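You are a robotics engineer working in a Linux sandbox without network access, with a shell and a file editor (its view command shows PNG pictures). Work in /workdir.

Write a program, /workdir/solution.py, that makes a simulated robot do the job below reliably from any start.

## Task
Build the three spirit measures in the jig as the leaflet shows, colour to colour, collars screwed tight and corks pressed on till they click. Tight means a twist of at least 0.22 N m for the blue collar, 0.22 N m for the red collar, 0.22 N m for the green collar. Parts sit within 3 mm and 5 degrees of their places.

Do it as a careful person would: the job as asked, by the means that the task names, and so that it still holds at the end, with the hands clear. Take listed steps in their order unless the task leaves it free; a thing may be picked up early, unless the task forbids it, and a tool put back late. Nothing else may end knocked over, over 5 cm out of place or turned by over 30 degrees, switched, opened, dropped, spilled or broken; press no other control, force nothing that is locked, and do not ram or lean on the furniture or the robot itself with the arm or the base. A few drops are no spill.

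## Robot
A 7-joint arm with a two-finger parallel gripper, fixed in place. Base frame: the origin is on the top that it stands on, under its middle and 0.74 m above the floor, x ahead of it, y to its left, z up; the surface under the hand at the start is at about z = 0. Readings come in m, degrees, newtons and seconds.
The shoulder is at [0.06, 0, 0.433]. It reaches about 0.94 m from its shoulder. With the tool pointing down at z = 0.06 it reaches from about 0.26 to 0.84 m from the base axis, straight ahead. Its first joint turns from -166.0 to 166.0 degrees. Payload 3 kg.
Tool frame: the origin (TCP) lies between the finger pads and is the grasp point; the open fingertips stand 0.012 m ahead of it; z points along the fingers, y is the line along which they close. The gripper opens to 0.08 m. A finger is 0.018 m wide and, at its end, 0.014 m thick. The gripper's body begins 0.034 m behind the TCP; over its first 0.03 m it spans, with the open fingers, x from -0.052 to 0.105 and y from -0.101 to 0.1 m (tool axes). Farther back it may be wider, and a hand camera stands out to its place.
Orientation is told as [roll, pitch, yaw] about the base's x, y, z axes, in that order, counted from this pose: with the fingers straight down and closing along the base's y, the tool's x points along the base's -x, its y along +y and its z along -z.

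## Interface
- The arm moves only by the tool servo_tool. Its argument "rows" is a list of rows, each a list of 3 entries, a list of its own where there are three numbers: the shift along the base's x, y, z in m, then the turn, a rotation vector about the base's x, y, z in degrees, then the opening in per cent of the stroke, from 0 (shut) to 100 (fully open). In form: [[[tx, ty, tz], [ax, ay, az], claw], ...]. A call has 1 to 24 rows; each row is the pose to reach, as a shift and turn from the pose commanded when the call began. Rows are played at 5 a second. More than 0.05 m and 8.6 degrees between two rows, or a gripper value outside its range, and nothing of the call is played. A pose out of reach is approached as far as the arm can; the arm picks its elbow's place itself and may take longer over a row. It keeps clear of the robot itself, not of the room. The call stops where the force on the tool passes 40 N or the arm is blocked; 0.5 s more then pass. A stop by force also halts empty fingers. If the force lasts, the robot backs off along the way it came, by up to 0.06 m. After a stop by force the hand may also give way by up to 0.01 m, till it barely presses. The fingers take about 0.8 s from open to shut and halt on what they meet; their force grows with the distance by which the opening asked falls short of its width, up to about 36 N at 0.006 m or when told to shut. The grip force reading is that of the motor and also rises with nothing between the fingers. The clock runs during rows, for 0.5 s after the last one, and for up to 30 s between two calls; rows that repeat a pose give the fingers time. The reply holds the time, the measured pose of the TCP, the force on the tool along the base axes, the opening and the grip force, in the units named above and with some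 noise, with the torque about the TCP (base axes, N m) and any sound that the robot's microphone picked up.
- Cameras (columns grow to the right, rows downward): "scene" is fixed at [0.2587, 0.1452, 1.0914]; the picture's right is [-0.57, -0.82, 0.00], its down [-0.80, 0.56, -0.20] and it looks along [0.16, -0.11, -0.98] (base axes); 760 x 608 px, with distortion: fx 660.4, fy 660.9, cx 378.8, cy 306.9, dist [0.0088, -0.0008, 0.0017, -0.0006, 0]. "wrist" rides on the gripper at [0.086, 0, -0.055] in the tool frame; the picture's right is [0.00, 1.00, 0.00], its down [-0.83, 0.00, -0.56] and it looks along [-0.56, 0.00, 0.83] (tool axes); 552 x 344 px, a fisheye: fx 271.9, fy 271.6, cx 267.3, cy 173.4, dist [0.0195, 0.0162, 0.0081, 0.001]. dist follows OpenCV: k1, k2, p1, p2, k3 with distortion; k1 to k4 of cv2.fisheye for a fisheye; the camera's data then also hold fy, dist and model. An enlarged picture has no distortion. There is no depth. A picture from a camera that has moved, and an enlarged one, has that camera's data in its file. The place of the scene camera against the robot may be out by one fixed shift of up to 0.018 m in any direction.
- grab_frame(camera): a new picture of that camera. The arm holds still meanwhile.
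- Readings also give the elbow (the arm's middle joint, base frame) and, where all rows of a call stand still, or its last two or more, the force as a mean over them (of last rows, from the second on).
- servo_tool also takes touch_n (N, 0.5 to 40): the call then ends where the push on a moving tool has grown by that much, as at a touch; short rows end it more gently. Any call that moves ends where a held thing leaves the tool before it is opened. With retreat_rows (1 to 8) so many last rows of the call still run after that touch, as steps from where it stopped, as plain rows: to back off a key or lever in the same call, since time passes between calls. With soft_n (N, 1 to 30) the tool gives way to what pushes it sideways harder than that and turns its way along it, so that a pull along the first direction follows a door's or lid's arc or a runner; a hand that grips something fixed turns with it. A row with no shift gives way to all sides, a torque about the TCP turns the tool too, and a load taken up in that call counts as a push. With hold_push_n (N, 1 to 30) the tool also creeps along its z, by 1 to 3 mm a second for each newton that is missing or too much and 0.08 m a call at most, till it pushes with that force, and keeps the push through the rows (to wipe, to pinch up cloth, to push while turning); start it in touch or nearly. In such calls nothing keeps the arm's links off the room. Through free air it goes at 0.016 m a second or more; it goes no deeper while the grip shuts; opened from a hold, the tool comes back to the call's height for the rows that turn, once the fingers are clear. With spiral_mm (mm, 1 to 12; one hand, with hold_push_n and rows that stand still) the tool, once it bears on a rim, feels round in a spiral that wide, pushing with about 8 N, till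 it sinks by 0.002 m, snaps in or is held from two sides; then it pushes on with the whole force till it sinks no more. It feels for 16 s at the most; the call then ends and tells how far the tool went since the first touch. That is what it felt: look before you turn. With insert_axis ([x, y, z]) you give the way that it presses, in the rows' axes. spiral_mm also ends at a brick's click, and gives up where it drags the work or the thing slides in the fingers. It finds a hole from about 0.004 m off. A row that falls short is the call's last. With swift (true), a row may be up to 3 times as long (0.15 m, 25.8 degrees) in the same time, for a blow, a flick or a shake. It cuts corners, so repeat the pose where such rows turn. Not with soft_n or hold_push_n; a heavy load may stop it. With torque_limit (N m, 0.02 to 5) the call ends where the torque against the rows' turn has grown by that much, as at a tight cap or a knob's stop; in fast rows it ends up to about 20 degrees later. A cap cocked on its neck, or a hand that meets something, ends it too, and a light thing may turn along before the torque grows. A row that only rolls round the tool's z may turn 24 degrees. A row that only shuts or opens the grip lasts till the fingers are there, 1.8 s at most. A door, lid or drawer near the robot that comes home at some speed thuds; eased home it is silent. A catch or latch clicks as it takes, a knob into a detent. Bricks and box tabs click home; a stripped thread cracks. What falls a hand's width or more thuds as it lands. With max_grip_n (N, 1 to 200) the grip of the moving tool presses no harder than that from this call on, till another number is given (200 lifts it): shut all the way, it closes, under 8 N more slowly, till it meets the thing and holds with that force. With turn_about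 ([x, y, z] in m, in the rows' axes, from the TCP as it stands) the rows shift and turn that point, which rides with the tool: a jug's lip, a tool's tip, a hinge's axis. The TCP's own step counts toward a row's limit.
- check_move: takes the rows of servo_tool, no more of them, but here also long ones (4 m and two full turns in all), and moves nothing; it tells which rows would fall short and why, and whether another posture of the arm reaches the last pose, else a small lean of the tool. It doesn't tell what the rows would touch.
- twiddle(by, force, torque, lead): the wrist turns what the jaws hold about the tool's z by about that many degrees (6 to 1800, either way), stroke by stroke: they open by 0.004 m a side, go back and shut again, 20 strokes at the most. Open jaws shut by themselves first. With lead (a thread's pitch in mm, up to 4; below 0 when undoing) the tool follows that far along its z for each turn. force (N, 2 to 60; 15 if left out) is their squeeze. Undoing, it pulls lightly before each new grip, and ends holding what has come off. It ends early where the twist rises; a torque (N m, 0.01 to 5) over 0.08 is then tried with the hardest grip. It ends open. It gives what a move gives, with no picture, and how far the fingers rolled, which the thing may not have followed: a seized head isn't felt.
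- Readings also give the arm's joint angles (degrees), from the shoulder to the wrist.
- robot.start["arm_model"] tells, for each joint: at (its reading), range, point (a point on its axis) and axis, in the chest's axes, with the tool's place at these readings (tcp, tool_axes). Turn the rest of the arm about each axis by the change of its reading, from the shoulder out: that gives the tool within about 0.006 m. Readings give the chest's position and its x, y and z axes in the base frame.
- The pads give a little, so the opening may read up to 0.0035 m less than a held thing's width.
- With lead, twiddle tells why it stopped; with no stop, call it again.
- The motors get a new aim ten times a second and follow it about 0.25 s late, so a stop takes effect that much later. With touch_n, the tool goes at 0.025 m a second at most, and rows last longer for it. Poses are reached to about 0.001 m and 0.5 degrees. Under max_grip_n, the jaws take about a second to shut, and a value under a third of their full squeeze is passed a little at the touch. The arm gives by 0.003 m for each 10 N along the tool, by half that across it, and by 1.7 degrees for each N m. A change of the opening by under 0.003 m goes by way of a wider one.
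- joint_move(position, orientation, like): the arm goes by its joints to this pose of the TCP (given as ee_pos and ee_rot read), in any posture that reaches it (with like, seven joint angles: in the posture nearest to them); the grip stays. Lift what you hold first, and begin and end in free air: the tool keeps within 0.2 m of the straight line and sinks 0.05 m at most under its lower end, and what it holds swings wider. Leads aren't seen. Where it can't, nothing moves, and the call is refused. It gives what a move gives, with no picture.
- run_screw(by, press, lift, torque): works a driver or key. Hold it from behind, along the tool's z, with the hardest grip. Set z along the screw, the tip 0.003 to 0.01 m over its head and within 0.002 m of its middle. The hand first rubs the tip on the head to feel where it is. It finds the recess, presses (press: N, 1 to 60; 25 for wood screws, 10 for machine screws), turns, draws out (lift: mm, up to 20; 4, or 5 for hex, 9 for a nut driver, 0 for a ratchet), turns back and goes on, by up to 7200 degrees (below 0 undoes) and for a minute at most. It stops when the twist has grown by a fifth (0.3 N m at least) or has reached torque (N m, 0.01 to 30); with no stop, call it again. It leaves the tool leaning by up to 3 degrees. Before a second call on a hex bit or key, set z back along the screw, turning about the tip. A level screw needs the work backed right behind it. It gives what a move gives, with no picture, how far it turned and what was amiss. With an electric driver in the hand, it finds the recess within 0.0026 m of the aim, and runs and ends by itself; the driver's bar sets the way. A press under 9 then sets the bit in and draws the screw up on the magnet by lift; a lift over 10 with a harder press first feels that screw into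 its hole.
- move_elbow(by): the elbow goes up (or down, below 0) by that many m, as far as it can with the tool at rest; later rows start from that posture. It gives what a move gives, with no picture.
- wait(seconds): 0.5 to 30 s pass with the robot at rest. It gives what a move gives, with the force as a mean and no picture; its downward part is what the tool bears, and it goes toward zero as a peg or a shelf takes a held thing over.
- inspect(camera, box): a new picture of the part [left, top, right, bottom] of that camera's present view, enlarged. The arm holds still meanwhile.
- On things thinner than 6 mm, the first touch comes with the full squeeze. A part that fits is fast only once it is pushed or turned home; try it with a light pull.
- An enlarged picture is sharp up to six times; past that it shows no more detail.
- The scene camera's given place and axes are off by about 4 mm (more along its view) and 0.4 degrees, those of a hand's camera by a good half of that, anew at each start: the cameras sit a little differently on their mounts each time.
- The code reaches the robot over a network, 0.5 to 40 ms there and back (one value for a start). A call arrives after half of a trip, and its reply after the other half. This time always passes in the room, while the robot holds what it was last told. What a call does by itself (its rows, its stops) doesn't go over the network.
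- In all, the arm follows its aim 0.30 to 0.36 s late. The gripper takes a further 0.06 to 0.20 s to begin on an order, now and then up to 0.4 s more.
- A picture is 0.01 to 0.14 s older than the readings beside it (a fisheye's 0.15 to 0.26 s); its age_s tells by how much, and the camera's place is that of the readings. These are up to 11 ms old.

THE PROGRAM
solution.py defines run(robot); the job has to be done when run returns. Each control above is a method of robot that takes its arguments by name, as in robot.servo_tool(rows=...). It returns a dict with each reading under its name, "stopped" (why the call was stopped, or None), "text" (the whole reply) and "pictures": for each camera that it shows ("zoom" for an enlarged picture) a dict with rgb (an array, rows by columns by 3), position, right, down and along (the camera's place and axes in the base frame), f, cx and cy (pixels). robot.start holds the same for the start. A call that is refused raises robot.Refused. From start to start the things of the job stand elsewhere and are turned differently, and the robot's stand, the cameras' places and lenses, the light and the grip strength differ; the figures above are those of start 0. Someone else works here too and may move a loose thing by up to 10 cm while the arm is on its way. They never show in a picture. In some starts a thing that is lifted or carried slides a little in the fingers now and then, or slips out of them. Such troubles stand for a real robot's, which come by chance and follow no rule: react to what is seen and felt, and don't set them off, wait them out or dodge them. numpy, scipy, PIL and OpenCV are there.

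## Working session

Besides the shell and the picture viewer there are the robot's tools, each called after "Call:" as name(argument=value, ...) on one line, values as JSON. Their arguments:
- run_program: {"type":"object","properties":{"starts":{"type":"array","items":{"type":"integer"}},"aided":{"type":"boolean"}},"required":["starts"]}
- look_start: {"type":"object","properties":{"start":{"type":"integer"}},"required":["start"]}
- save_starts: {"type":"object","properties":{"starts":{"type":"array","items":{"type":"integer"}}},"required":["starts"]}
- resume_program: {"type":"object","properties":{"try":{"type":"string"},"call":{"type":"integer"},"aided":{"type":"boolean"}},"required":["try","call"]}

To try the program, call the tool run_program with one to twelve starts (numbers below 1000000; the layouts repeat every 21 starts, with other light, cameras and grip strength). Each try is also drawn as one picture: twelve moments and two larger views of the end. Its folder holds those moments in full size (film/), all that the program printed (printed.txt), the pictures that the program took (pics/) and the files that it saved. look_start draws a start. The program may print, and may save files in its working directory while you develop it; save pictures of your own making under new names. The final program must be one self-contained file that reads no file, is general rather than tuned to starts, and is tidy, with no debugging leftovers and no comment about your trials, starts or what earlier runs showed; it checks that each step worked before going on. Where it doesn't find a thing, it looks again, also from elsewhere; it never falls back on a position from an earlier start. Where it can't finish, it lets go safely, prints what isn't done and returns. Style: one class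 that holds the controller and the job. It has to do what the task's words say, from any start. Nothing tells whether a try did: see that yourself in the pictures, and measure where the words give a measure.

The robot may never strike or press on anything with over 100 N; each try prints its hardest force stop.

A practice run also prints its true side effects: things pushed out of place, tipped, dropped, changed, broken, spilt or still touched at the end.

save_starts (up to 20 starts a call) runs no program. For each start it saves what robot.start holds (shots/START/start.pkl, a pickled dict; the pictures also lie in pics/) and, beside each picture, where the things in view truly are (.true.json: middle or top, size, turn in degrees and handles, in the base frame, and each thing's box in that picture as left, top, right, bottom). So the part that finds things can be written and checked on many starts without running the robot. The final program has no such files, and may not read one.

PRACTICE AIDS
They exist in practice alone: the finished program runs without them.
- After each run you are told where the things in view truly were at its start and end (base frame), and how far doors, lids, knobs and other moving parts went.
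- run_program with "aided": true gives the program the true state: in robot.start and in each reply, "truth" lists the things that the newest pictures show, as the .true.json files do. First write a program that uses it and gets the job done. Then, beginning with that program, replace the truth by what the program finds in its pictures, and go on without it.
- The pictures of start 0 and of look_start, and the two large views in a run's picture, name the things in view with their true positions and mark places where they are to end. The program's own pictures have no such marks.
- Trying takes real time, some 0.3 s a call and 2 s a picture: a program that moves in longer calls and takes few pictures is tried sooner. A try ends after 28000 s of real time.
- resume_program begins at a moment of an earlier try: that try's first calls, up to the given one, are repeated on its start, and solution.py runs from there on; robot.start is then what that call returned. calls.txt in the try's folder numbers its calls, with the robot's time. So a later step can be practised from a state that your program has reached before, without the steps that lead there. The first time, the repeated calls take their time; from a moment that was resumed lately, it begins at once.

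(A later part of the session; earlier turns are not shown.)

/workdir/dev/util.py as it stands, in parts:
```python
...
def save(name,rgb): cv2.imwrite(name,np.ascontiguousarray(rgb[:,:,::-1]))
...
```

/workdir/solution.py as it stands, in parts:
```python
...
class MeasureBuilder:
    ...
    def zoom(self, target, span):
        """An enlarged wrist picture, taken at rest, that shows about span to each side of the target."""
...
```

View /tmp/c.png

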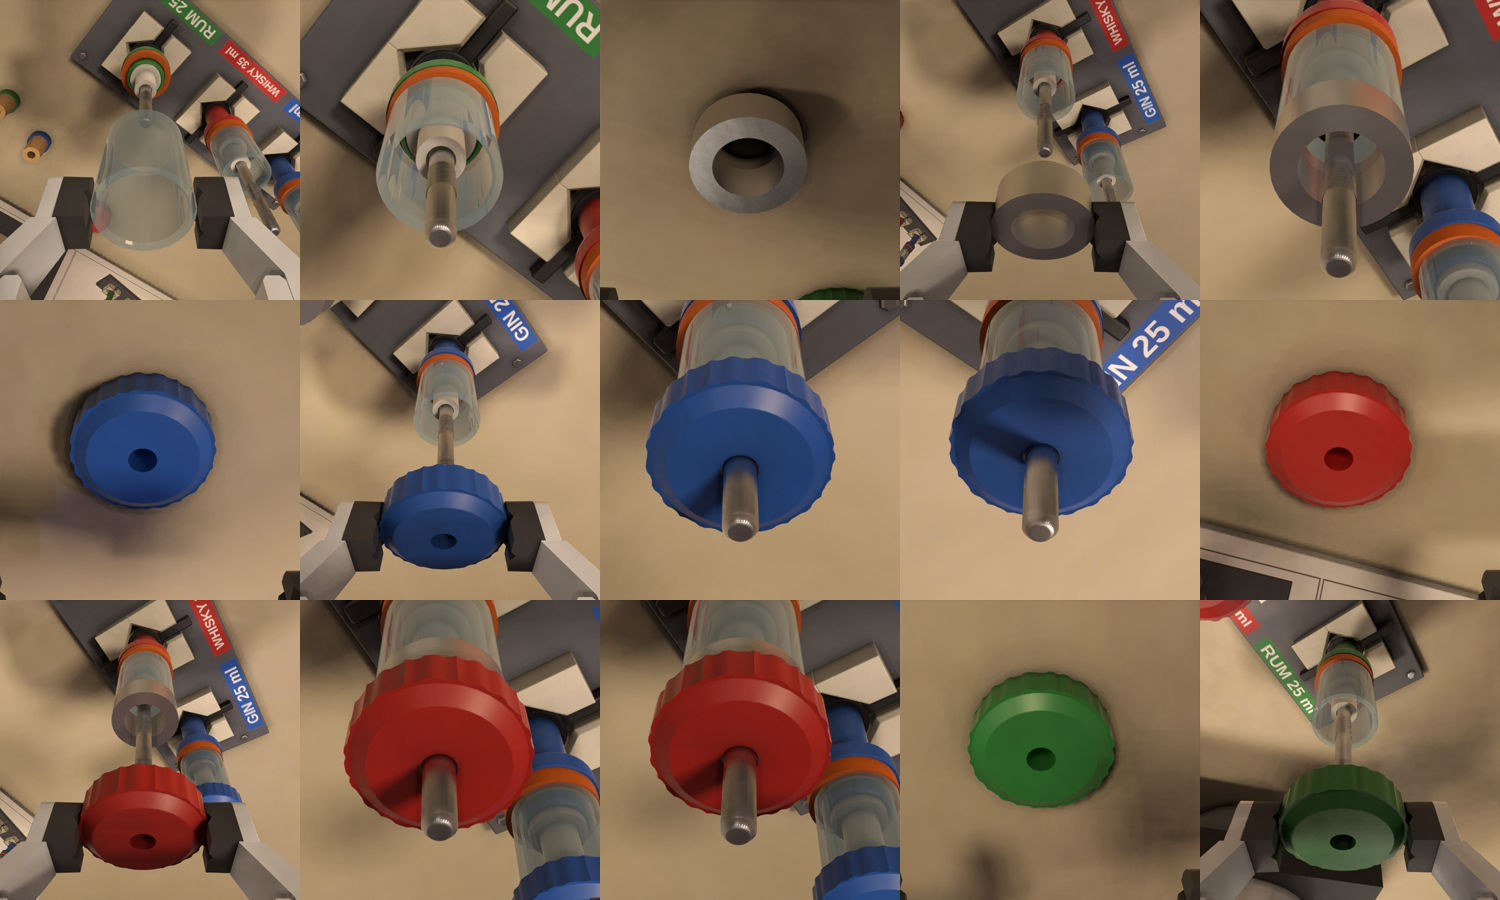

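Call:
run_program(starts=[43,48,50,53])

```text
start 43: the program ran to its end; ended at 1362 s after 767 calls; force stops 0; side effects: none; picture: runs/048_start43/film.png
truly, at the start (base frame, m): blue valve body middle [0.413, 0.429, 0.075], turned 48.0 degrees; seal ring middle [0.549, 0.557, 0.004], turned -37.0 degrees; plunger middle [0.259, 0.783, 0.013], turned 26.0 degrees; sight tube middle [0.244, 0.02, 0.022], turned 85.0 degrees; red valve body middle [0.349, 0.794, 0.082], turned -1.0 degrees; seal ring middle [0.151, 0.652, 0.004], turned -92.0 degrees; plunger middle [0.071, 0.73, 0.013], turned -37.0 degrees; sight tube middle [0.463, 0.268, 0.022], turned 154.0 degrees; spacer ring middle [0.385, 0.336, 0.011], turned -31.0 degrees; green valve body middle [0.259, 0.479, 0.075], turned 80.0 degrees; seal ring middle [0.446, 0.551, 0.004], turned -46.0 degrees; plunger middle [0.264, 0.567, 0.013], turned 165.0 degrees; sight tube middle [0.539, 0.0, 0.022], turned -165.0 degrees; blue collar middle [0.259, -0.073, 0.007], turned 136.0 degrees; blue cork middle [0.366, -0.044, 0.015], turned 40.0 degrees; red collar middle [0.35, -0.152, 0.007], turned 149.0 degrees
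truly, at the end (base frame, m): blue valve body middle [0.266, 0.395, 0.083], turned 91.0 degrees; seal ring middle [0.265, 0.204, 0.071], turned 157.0 degrees; plunger middle [0.266, 0.205, 0.095], turned 38.0 degrees; sight tube middle [0.264, 0.3, 0.097], turned -60.0 degrees; red valve body middle [0.264, 0.3, 0.09], turned 91.0 degrees; seal ring middle [0.264, 0.3, 0.071], turned -78.0 degrees; plunger middle [0.265, 0.3, 0.095], turned -61.0 degrees; sight tube middle [0.266, 0.395, 0.097], turned 178.0 degrees; spacer ring middle [0.265, 0.3, 0.123], turned -55.0 degrees; green valve body middle [0.266, 0.205, 0.083], turned 91.0 degrees; seal ring middle [0.266, 0.395, 0.071], turned 48.0 degrees; plunger middle [0.265, 0.395, 0.095], turned 154.0 degrees; sight tube middle [0.266, 0.205, 0.097], turned -40.0 degrees; blue collar middle [0.266, 0.395, 0.126], turned -65.0 degrees; blue cork middle [0.266, 0.395, 0.149], turned -177.0 degrees; red collar middle [0.264, 0.3, 0.141], turned -170.0 degrees
The three measures are built.

start 48: the program ran to its end; ended at 1653 s after 913 calls; force stops 0; side effects: none; picture: runs/048_start48/film.png
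truly, at the start (base frame, m): blue valve body middle [0.269, 0.575, 0.075], turned -33.0 degrees; seal ring middle [0.407, 0.166, 0.004], turned 135.0 degrees; plunger middle [0.499, 0.598, 0.013], turned -117.0 degrees; sight tube middle [0.465, -0.119, 0.022], turned -24.0 degrees; red valve body middle [0.448, 0.474, 0.082], turned 66.0 degrees; seal ring middle [0.079, 0.425, 0.004], turned 164.0 degrees; plunger middle [0.151, 0.255, 0.013], turned -25.0 degrees; sight tube middle [0.319, -0.004, 0.022], turned -89.0 degrees; spacer ring middle [0.386, 0.061, 0.011], turned -51.0 degrees; green valve body middle [0.049, 0.334, 0.075], turned -111.0 degrees; seal ring middle [0.314, 0.408, 0.004], turned 18.0 degrees; plunger middle [0.204, 0.459, 0.013], turned 174.0 degrees; sight tube middle [0.344, -0.08, 0.022], turned -25.0 degrees; blue collar middle [0.242, -0.043, 0.007], turned -63.0 degrees; blue cork middle [0.373, 0.282, 0.015], turned -167.0 degrees; red collar middle [0.32, -0.184, 0.007], turned 175.0 degrees
truly, at the end (base frame, m): blue valve body middle [0.265, 0.295, 0.083], turned -89.0 degrees; seal ring middle [0.265, 0.294, 0.071], turned 137.0 degrees; plunger middle [0.265, 0.105, 0.095], turned -51.0 degrees; sight tube middle [0.265, 0.105, 0.097], turned 108.0 degrees; red valve body middle [0.265, 0.2, 0.09], turned 91.0 degrees; seal ring middle [0.265, 0.104, 0.071], turned 130.0 degrees; plunger middle [0.265, 0.295, 0.095], turned -87.0 degrees; sight tube middle [0.266, 0.294, 0.097], turned -133.0 degrees; spacer ring middle [0.265, 0.201, 0.123], turned -56.0 degrees; green valve body middle [0.265, 0.105, 0.083], turned 91.0 degrees; seal ring middle [0.265, 0.2, 0.071], turned -89.0 degrees; plunger middle [0.266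, 0.2, 0.095], turned 129.0 degrees; sight tube middle [0.265, 0.2, 0.097], turned 48.0 degrees; blue collar middle [0.265, 0.295, 0.126], turned -153.0 degrees; blue cork middle [0.265, 0.295, 0.149], turned -133.0 degrees; red collar middle [0.265, 0.2, 0.141], turned 139.0 degrees
green body: the body is not in the fingers
The three measures are built.

start 50: the program ran to its end; ended at 1684 s after 953 calls; force stops 0; side effects: none; picture: runs/048_start50/film.png
truly, at the start (base frame, m): blue valve body middle [0.227, 0.606, 0.075], turned 164.0 degrees; seal ring middle [0.349, 0.536, 0.004], turned 172.0 degrees; plunger middle [0.37, 0.417, 0.013], turned 129.0 degrees; sight tube middle [0.354, 0.222, 0.022], turned 90.0 degrees; red valve body middle [0.574, 0.598, 0.082], turned 131.0 degrees; seal ring middle [0.173, 0.741, 0.004], turned 10.0 degrees; plunger middle [0.141, 0.4, 0.013], turned -61.0 degrees; sight tube middle [0.156, 0.249, 0.022], turned -167.0 degrees; spacer ring middle [0.285, -0.189, 0.011], turned 27.0 degrees; green valve body middle [0.439, 0.78, 0.075], turned 96.0 degrees; seal ring middle [0.341, 0.614, 0.004], turned 150.0 degrees; plunger middle [0.351, 0.333, 0.013], turned 10.0 degrees; sight tube middle [0.556, 0.048, 0.022], turned -128.0 degrees; blue collar middle [0.333, 0.035, 0.007], turned 7.0 degrees; blue cork middle [0.398, 0.003, 0.015], turned -134.0 degrees; red collar middle [0.465, 0.134, 0.007], turned -14.0 degrees
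truly, at the end (base frame, m): blue valve body middle [0.266, 0.395, 0.083], turned 91.0 degrees; seal ring middle [0.265, 0.395, 0.071], turned -133.0 degrees; plunger middle [0.264, 0.3, 0.095], turned 109.0 degrees; sight tube middle [0.264, 0.3, 0.097], turned 64.0 degrees; red valve body middle [0.264, 0.3, 0.09], turned 91.0 degrees; seal ring middle [0.266, 0.205, 0.071], turned 31.0 degrees; plunger middle [0.266, 0.205, 0.095], turned 40.0 degrees; sight tube middle [0.266, 0.395, 0.097], turned 84.0 degrees; spacer ring middle [0.264, 0.3, 0.123], turned -131.0 degrees; green valve body middle [0.266, 0.205, 0.083], turned -89.0 degrees; seal ring middle [0.264, 0.3, 0.071], turned 174.0 degrees; plunger middle [0.266, 0.395, 0.095], turned 53.0 degrees; sight tube middle [0.265, 0.205, 0.097], turned 3.0 degrees; blue collar middle [0.266, 0.395, 0.126], turned 112.0 degrees; blue cork middle [0.266, 0.395, 0.149], turned -162.0 degrees; red collar middle [0.264, 0.3, 0.141], turned -21.0 degrees
blue body: the body is not in the fingers
green collar: the collar is not in the fingers
red cork: the cork is not in the fingers
The three measures are built.

start 53: the program ran to its end; ended at 1483 s after 840 calls; force stops 0; side effects: none; picture: runs/048_start53/film.png
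truly, at the start (base frame, m): blue valve body middle [0.752, 0.251, 0.075], turned 134.0 degrees; seal ring middle [0.297, 0.269, 0.004], turned -180.0 degrees; plunger middle [0.265, 0.038, 0.013], turned 21.0 degrees; sight tube middle [0.163, -0.423, 0.022], turned 152.0 degrees; red valve body middle [0.436, 0.097, 0.082], turned 58.0 degrees; seal ring middle [0.225, 0.154, 0.004], turned -170.0 degrees; plunger middle [0.539, 0.107, 0.013], turned 66.0 degrees; sight tube middle [0.002, -0.343, 0.022], turned -139.0 degrees; spacer ring middle [0.132, -0.316, 0.011], turned -128.0 degrees; green valve body middle [0.486, 0.308, 0.075], turned -97.0 degrees; seal ring middle [0.598, 0.244, 0.004], turned -33.0 degrees; plunger middle [0.729, 0.033, 0.013], turned 162.0 degrees; sight tube middle [0.207, -0.375, 0.022], turned -123.0 degrees; blue collar middle [0.317, -0.358, 0.007], turned -132.0 degrees; blue cork middle [0.441, -0.114, 0.015], turned -3.0 degrees; red collar middle [0.204, -0.205, 0.007], turned -165.0 degrees
truly, at the end (base frame, m): blue valve body middle [0.396, 0.021, 0.083], turned -134.0 degrees; seal ring middle [0.328, -0.046, 0.071], turned 93.0 degrees; plunger middle [0.396, 0.022, 0.095], turned 63.0 degrees; sight tube middle [0.328, -0.045, 0.097], turned 178.0 degrees; red valve body middle [0.329, -0.046, 0.09], turned -134.0 degrees; seal ring middle [0.396, 0.021, 0.071], turned 171.0 degrees; plunger middle [0.328, -0.046, 0.095], turned -55.0 degrees; sight tube middle [0.262, -0.113, 0.097], turned 164.0 degrees; spacer ring middle [0.328, -0.045, 0.123], turned 38.0 degrees; green valve body middle [0.262, -0.113, 0.083], turned 46.0 degrees; seal ring middle [0.262, -0.113, 0.071], turned -39.0 degrees; plunger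 middle [0.262, -0.113, 0.095], turned -58.0 degrees; sight tube middle [0.395, 0.021, 0.097], turned -88.0 degrees; blue collar middle [0.396, 0.021, 0.126], turned -151.0 degrees; blue cork middle [0.396, 0.021, 0.149], turned 80.0 degrees; red collar middle [0.329, -0.046, 0.141], turned -80.0 degrees
The three measures are built.
```

```bash
cd /workdir/runs; python - <<'E'
from PIL import Image
import glob
W=Image.new('RGB',(1500,1600))
for i,r in enumerate(['048_start43','048_start48','048_start50','048_start53']):
    im=Image.open(sorted(glob.glob(r+'/film/*.png'))[-1])
    W.paste(im.resize((500,400)),(0,400*i))
    z=sorted(glob.glob(r+'/pics/*zoom.png'),key=lambda f:int(f.split('/')[-1].split('_')[0]))
    for j,f in enumerate(z[-10:]):
        W.paste(Image.open(f).resize((200,200)),(500+200*(j%5),400*i+200*(j//5)))
W.save('/tmp/b.png')
E
head -c 600 048_start43/calls.txt; echo; for r in 047_* 048_* 044_*; do echo $r twiddles $(grep -c twiddle $r/calls.txt); cmp $r/solution.py ../solution.py; done
```

```text
1 0.1 s grab_frame
2 1.7 s servo_tool
3 1.8 s grab_frame
4 5.2 s joint_move
5 6.5 s wait
6 6.5 s inspect
7 9.9 s joint_move
8 11.1 s wait
9 11.1 s inspect
10 14.3 s joint_move
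11 15.5 s wait
12 15.6 s inspect
13 17.3 s joint_move
14 18.5 s wait
15 18.5 s inspect
16 20.9 s joint_move
17 22.1 s wait
18 22.1 s inspect
19 23.8 s joint_move
20 25.0 s wait
21 25.1 s inspect
22 27.0 s joint_move
23 28.2 s wait
24 28.3 s inspect
25 30.1 s joint_move
26 31.4 s wait
27 31.4 s inspect
28 33.7 s joint_move
29 34.9 s wait
30 34.9 s inspect
31 36.5 s joint_move
32 37.7 s wait
33 37.7 s inspect
34 46.0 s joi
047_start42 twiddles 31
047_start44 twiddles 29
047_start45 twiddles 31
047_start49 twiddles 32
048_start43 twiddles 29
048_start48 twiddles 29
048_start50 twiddles 30
048_start53 twiddles 31
044_start18 twiddles 29
044_start19 twiddles 29
044_start20 twiddles 31
044_start59 twiddles 30
```

View /tmp/b.png

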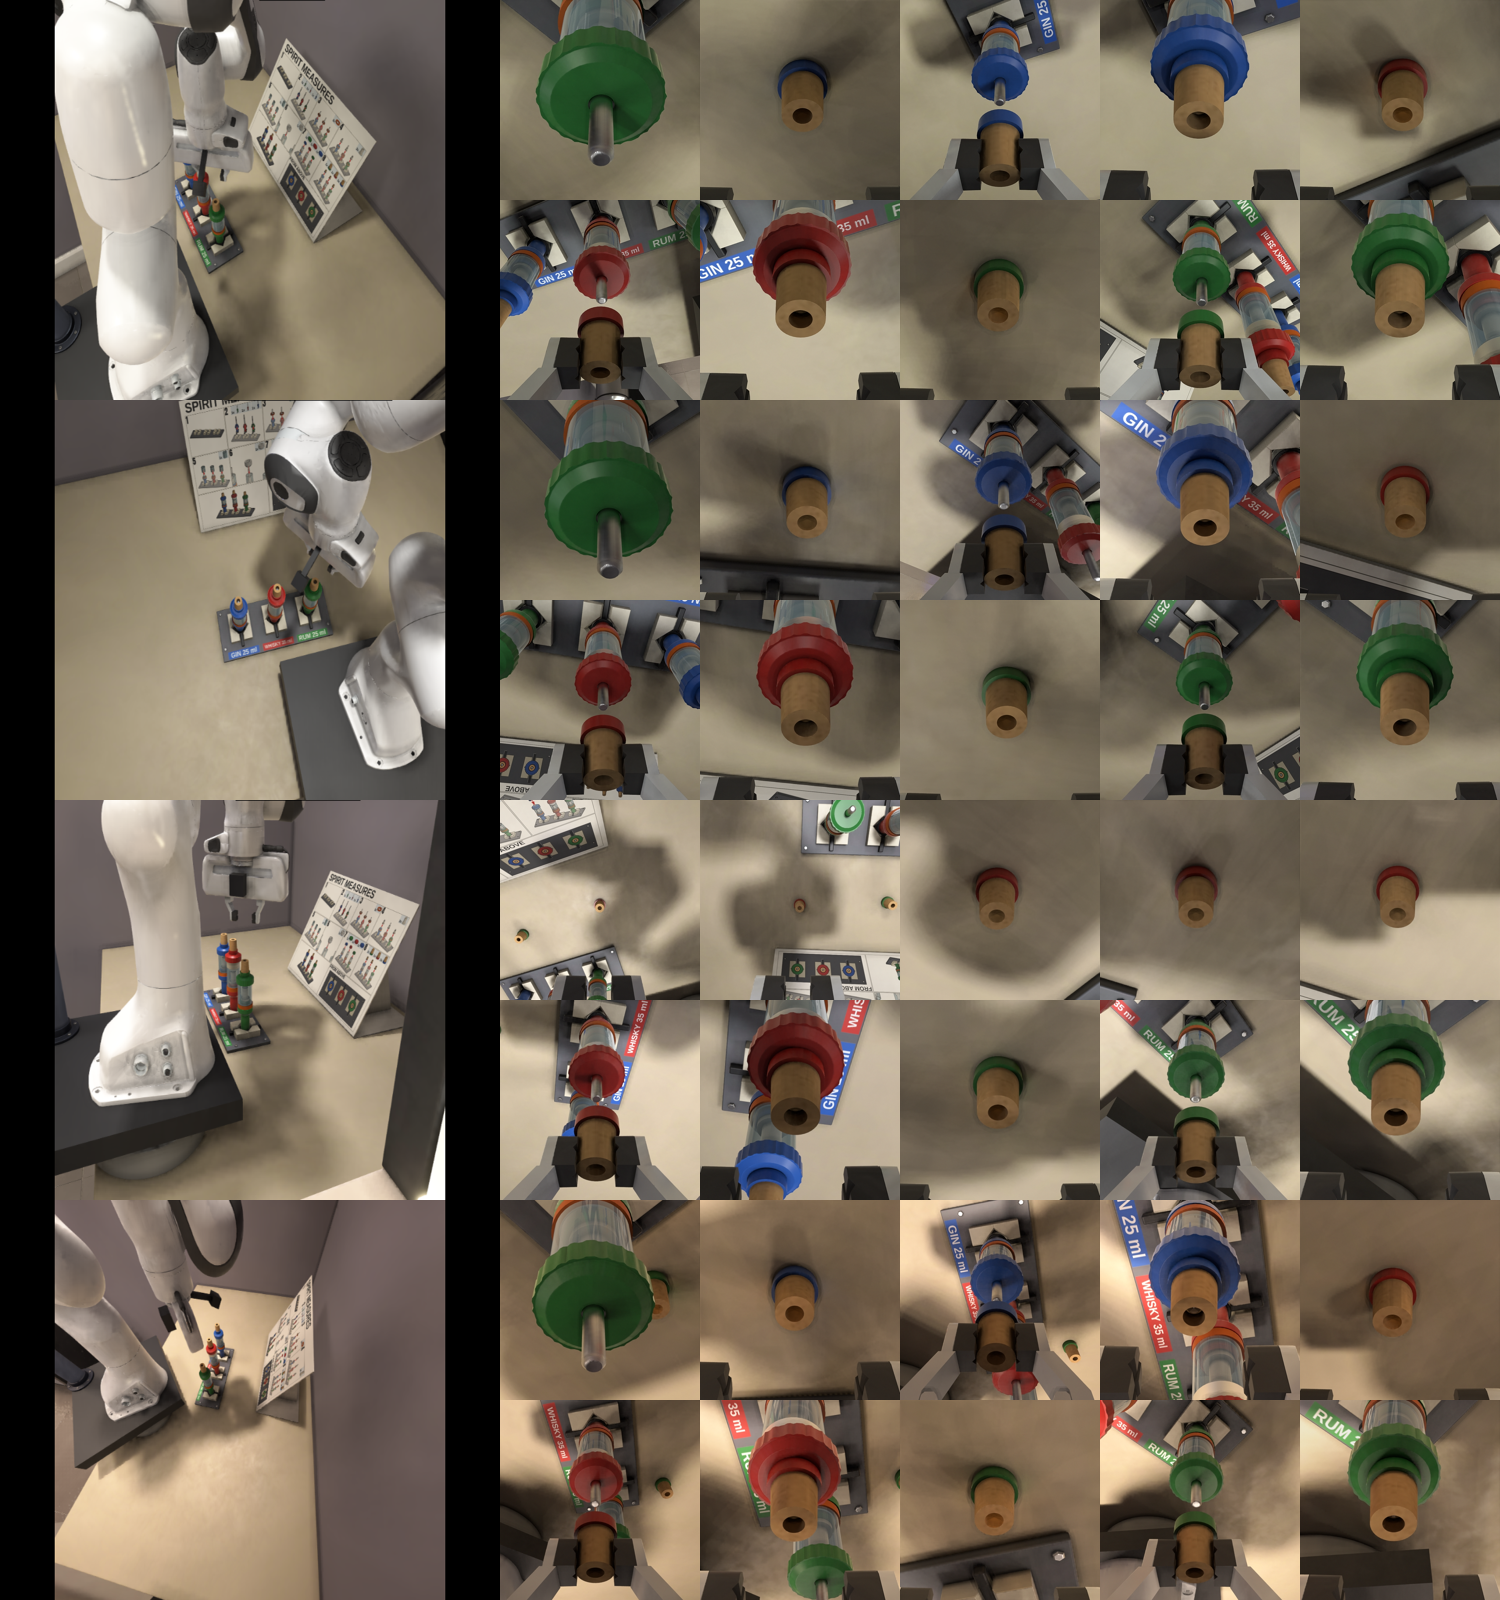

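```bash
cd /workdir; cmp solution.py dev/final_v6.py && echo same; python -m py_compile solution.py && echo compiles; grep -nE "open\(|truth|pickle|imwrite|\.save|np\.load|start [0-9]|TODO|debug" solution.py; grep -nE "^(import|from|class) " solution.py; grep -n "print(" solution.py; head -20 solution.py; for r in runs/044_* runs/047_* runs/048_*; do echo "== $r"; cat $r/printed.txt; echo; done
```

```text
same
compiles
6:from functools import cache
7:from types import SimpleNamespace as Record
9:import cv2
10:import numpy as np
11:from scipy.ndimage import maximum_filter
12:from scipy.optimize import least_squares
13:from scipy.sparse.csgraph import shortest_path
14:from scipy.spatial import cKDTree
15:from scipy.spatial.transform import Rotation
812:class MeasureBuilder:
1627:                print(f"{task}: {setback}")
1663:        print("Not done: " + ", ".join(undone) if undone else "The three measures are built.")
"""Builds three spirit measures in their jig, in the order of the leaflet.

Lengths are in metres and angles in degrees; the tables of shapes are in millimetres.
"""

from functools import cache
from types import SimpleNamespace as Record

import cv2
import numpy as np
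from scipy.ndimage import maximum_filter
from scipy.optimize import least_squares
from scipy.sparse.csgraph import shortest_path
from scipy.spatial import cKDTree
from scipy.spatial.transform import Rotation

MM = 1e-3
X, Y, Z = 0, 1, 2
UP = np.array([0.0, 0.0, 1.0])
ORIGIN = np.zeros(3)
== runs/044_start18
blue seal: the seal was not seen at its place
green tube: the tube caught on its way down
green tube: the tube caught on its way down
green tube: the tube caught on its way down
The three measures are built.

== runs/044_start19
green cork: the cork is not in the fingers
The three measures are built.

== runs/044_start20
making room: the collar is not in the fingers
blue cork: the cork was not seen at its place
The three measures are built.

== runs/044_start59
blue body: the body is not in the fingers
green body: the body caught on its way down
blue tube: the tube is not in the fingers
green tube: the tube caught on its way down
green tube: the tube caught on its way down
green tube: the tube caught on its way down
The three measures are built.

== runs/047_start42
red tube: the fingers missed the tube
The three measures are built.

== runs/047_start44
blue body: the body is not in the fingers
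green tube: the tube is not in the fingers
green cork: the cork is not in the fingers
The three measures are built.

== runs/047_start45
The three measures are built.

== runs/047_start49
The three measures are built.

== runs/048_start43
The three measures are built.

== runs/048_start48
green body: the body is not in the fingers
The three measures are built.

== runs/048_start50
blue body: the body is not in the fingers
green collar: the collar is not in the fingers
red cork: the cork is not in the fingers
The three measures are built.

== runs/048_start53
The three measures are built.
```

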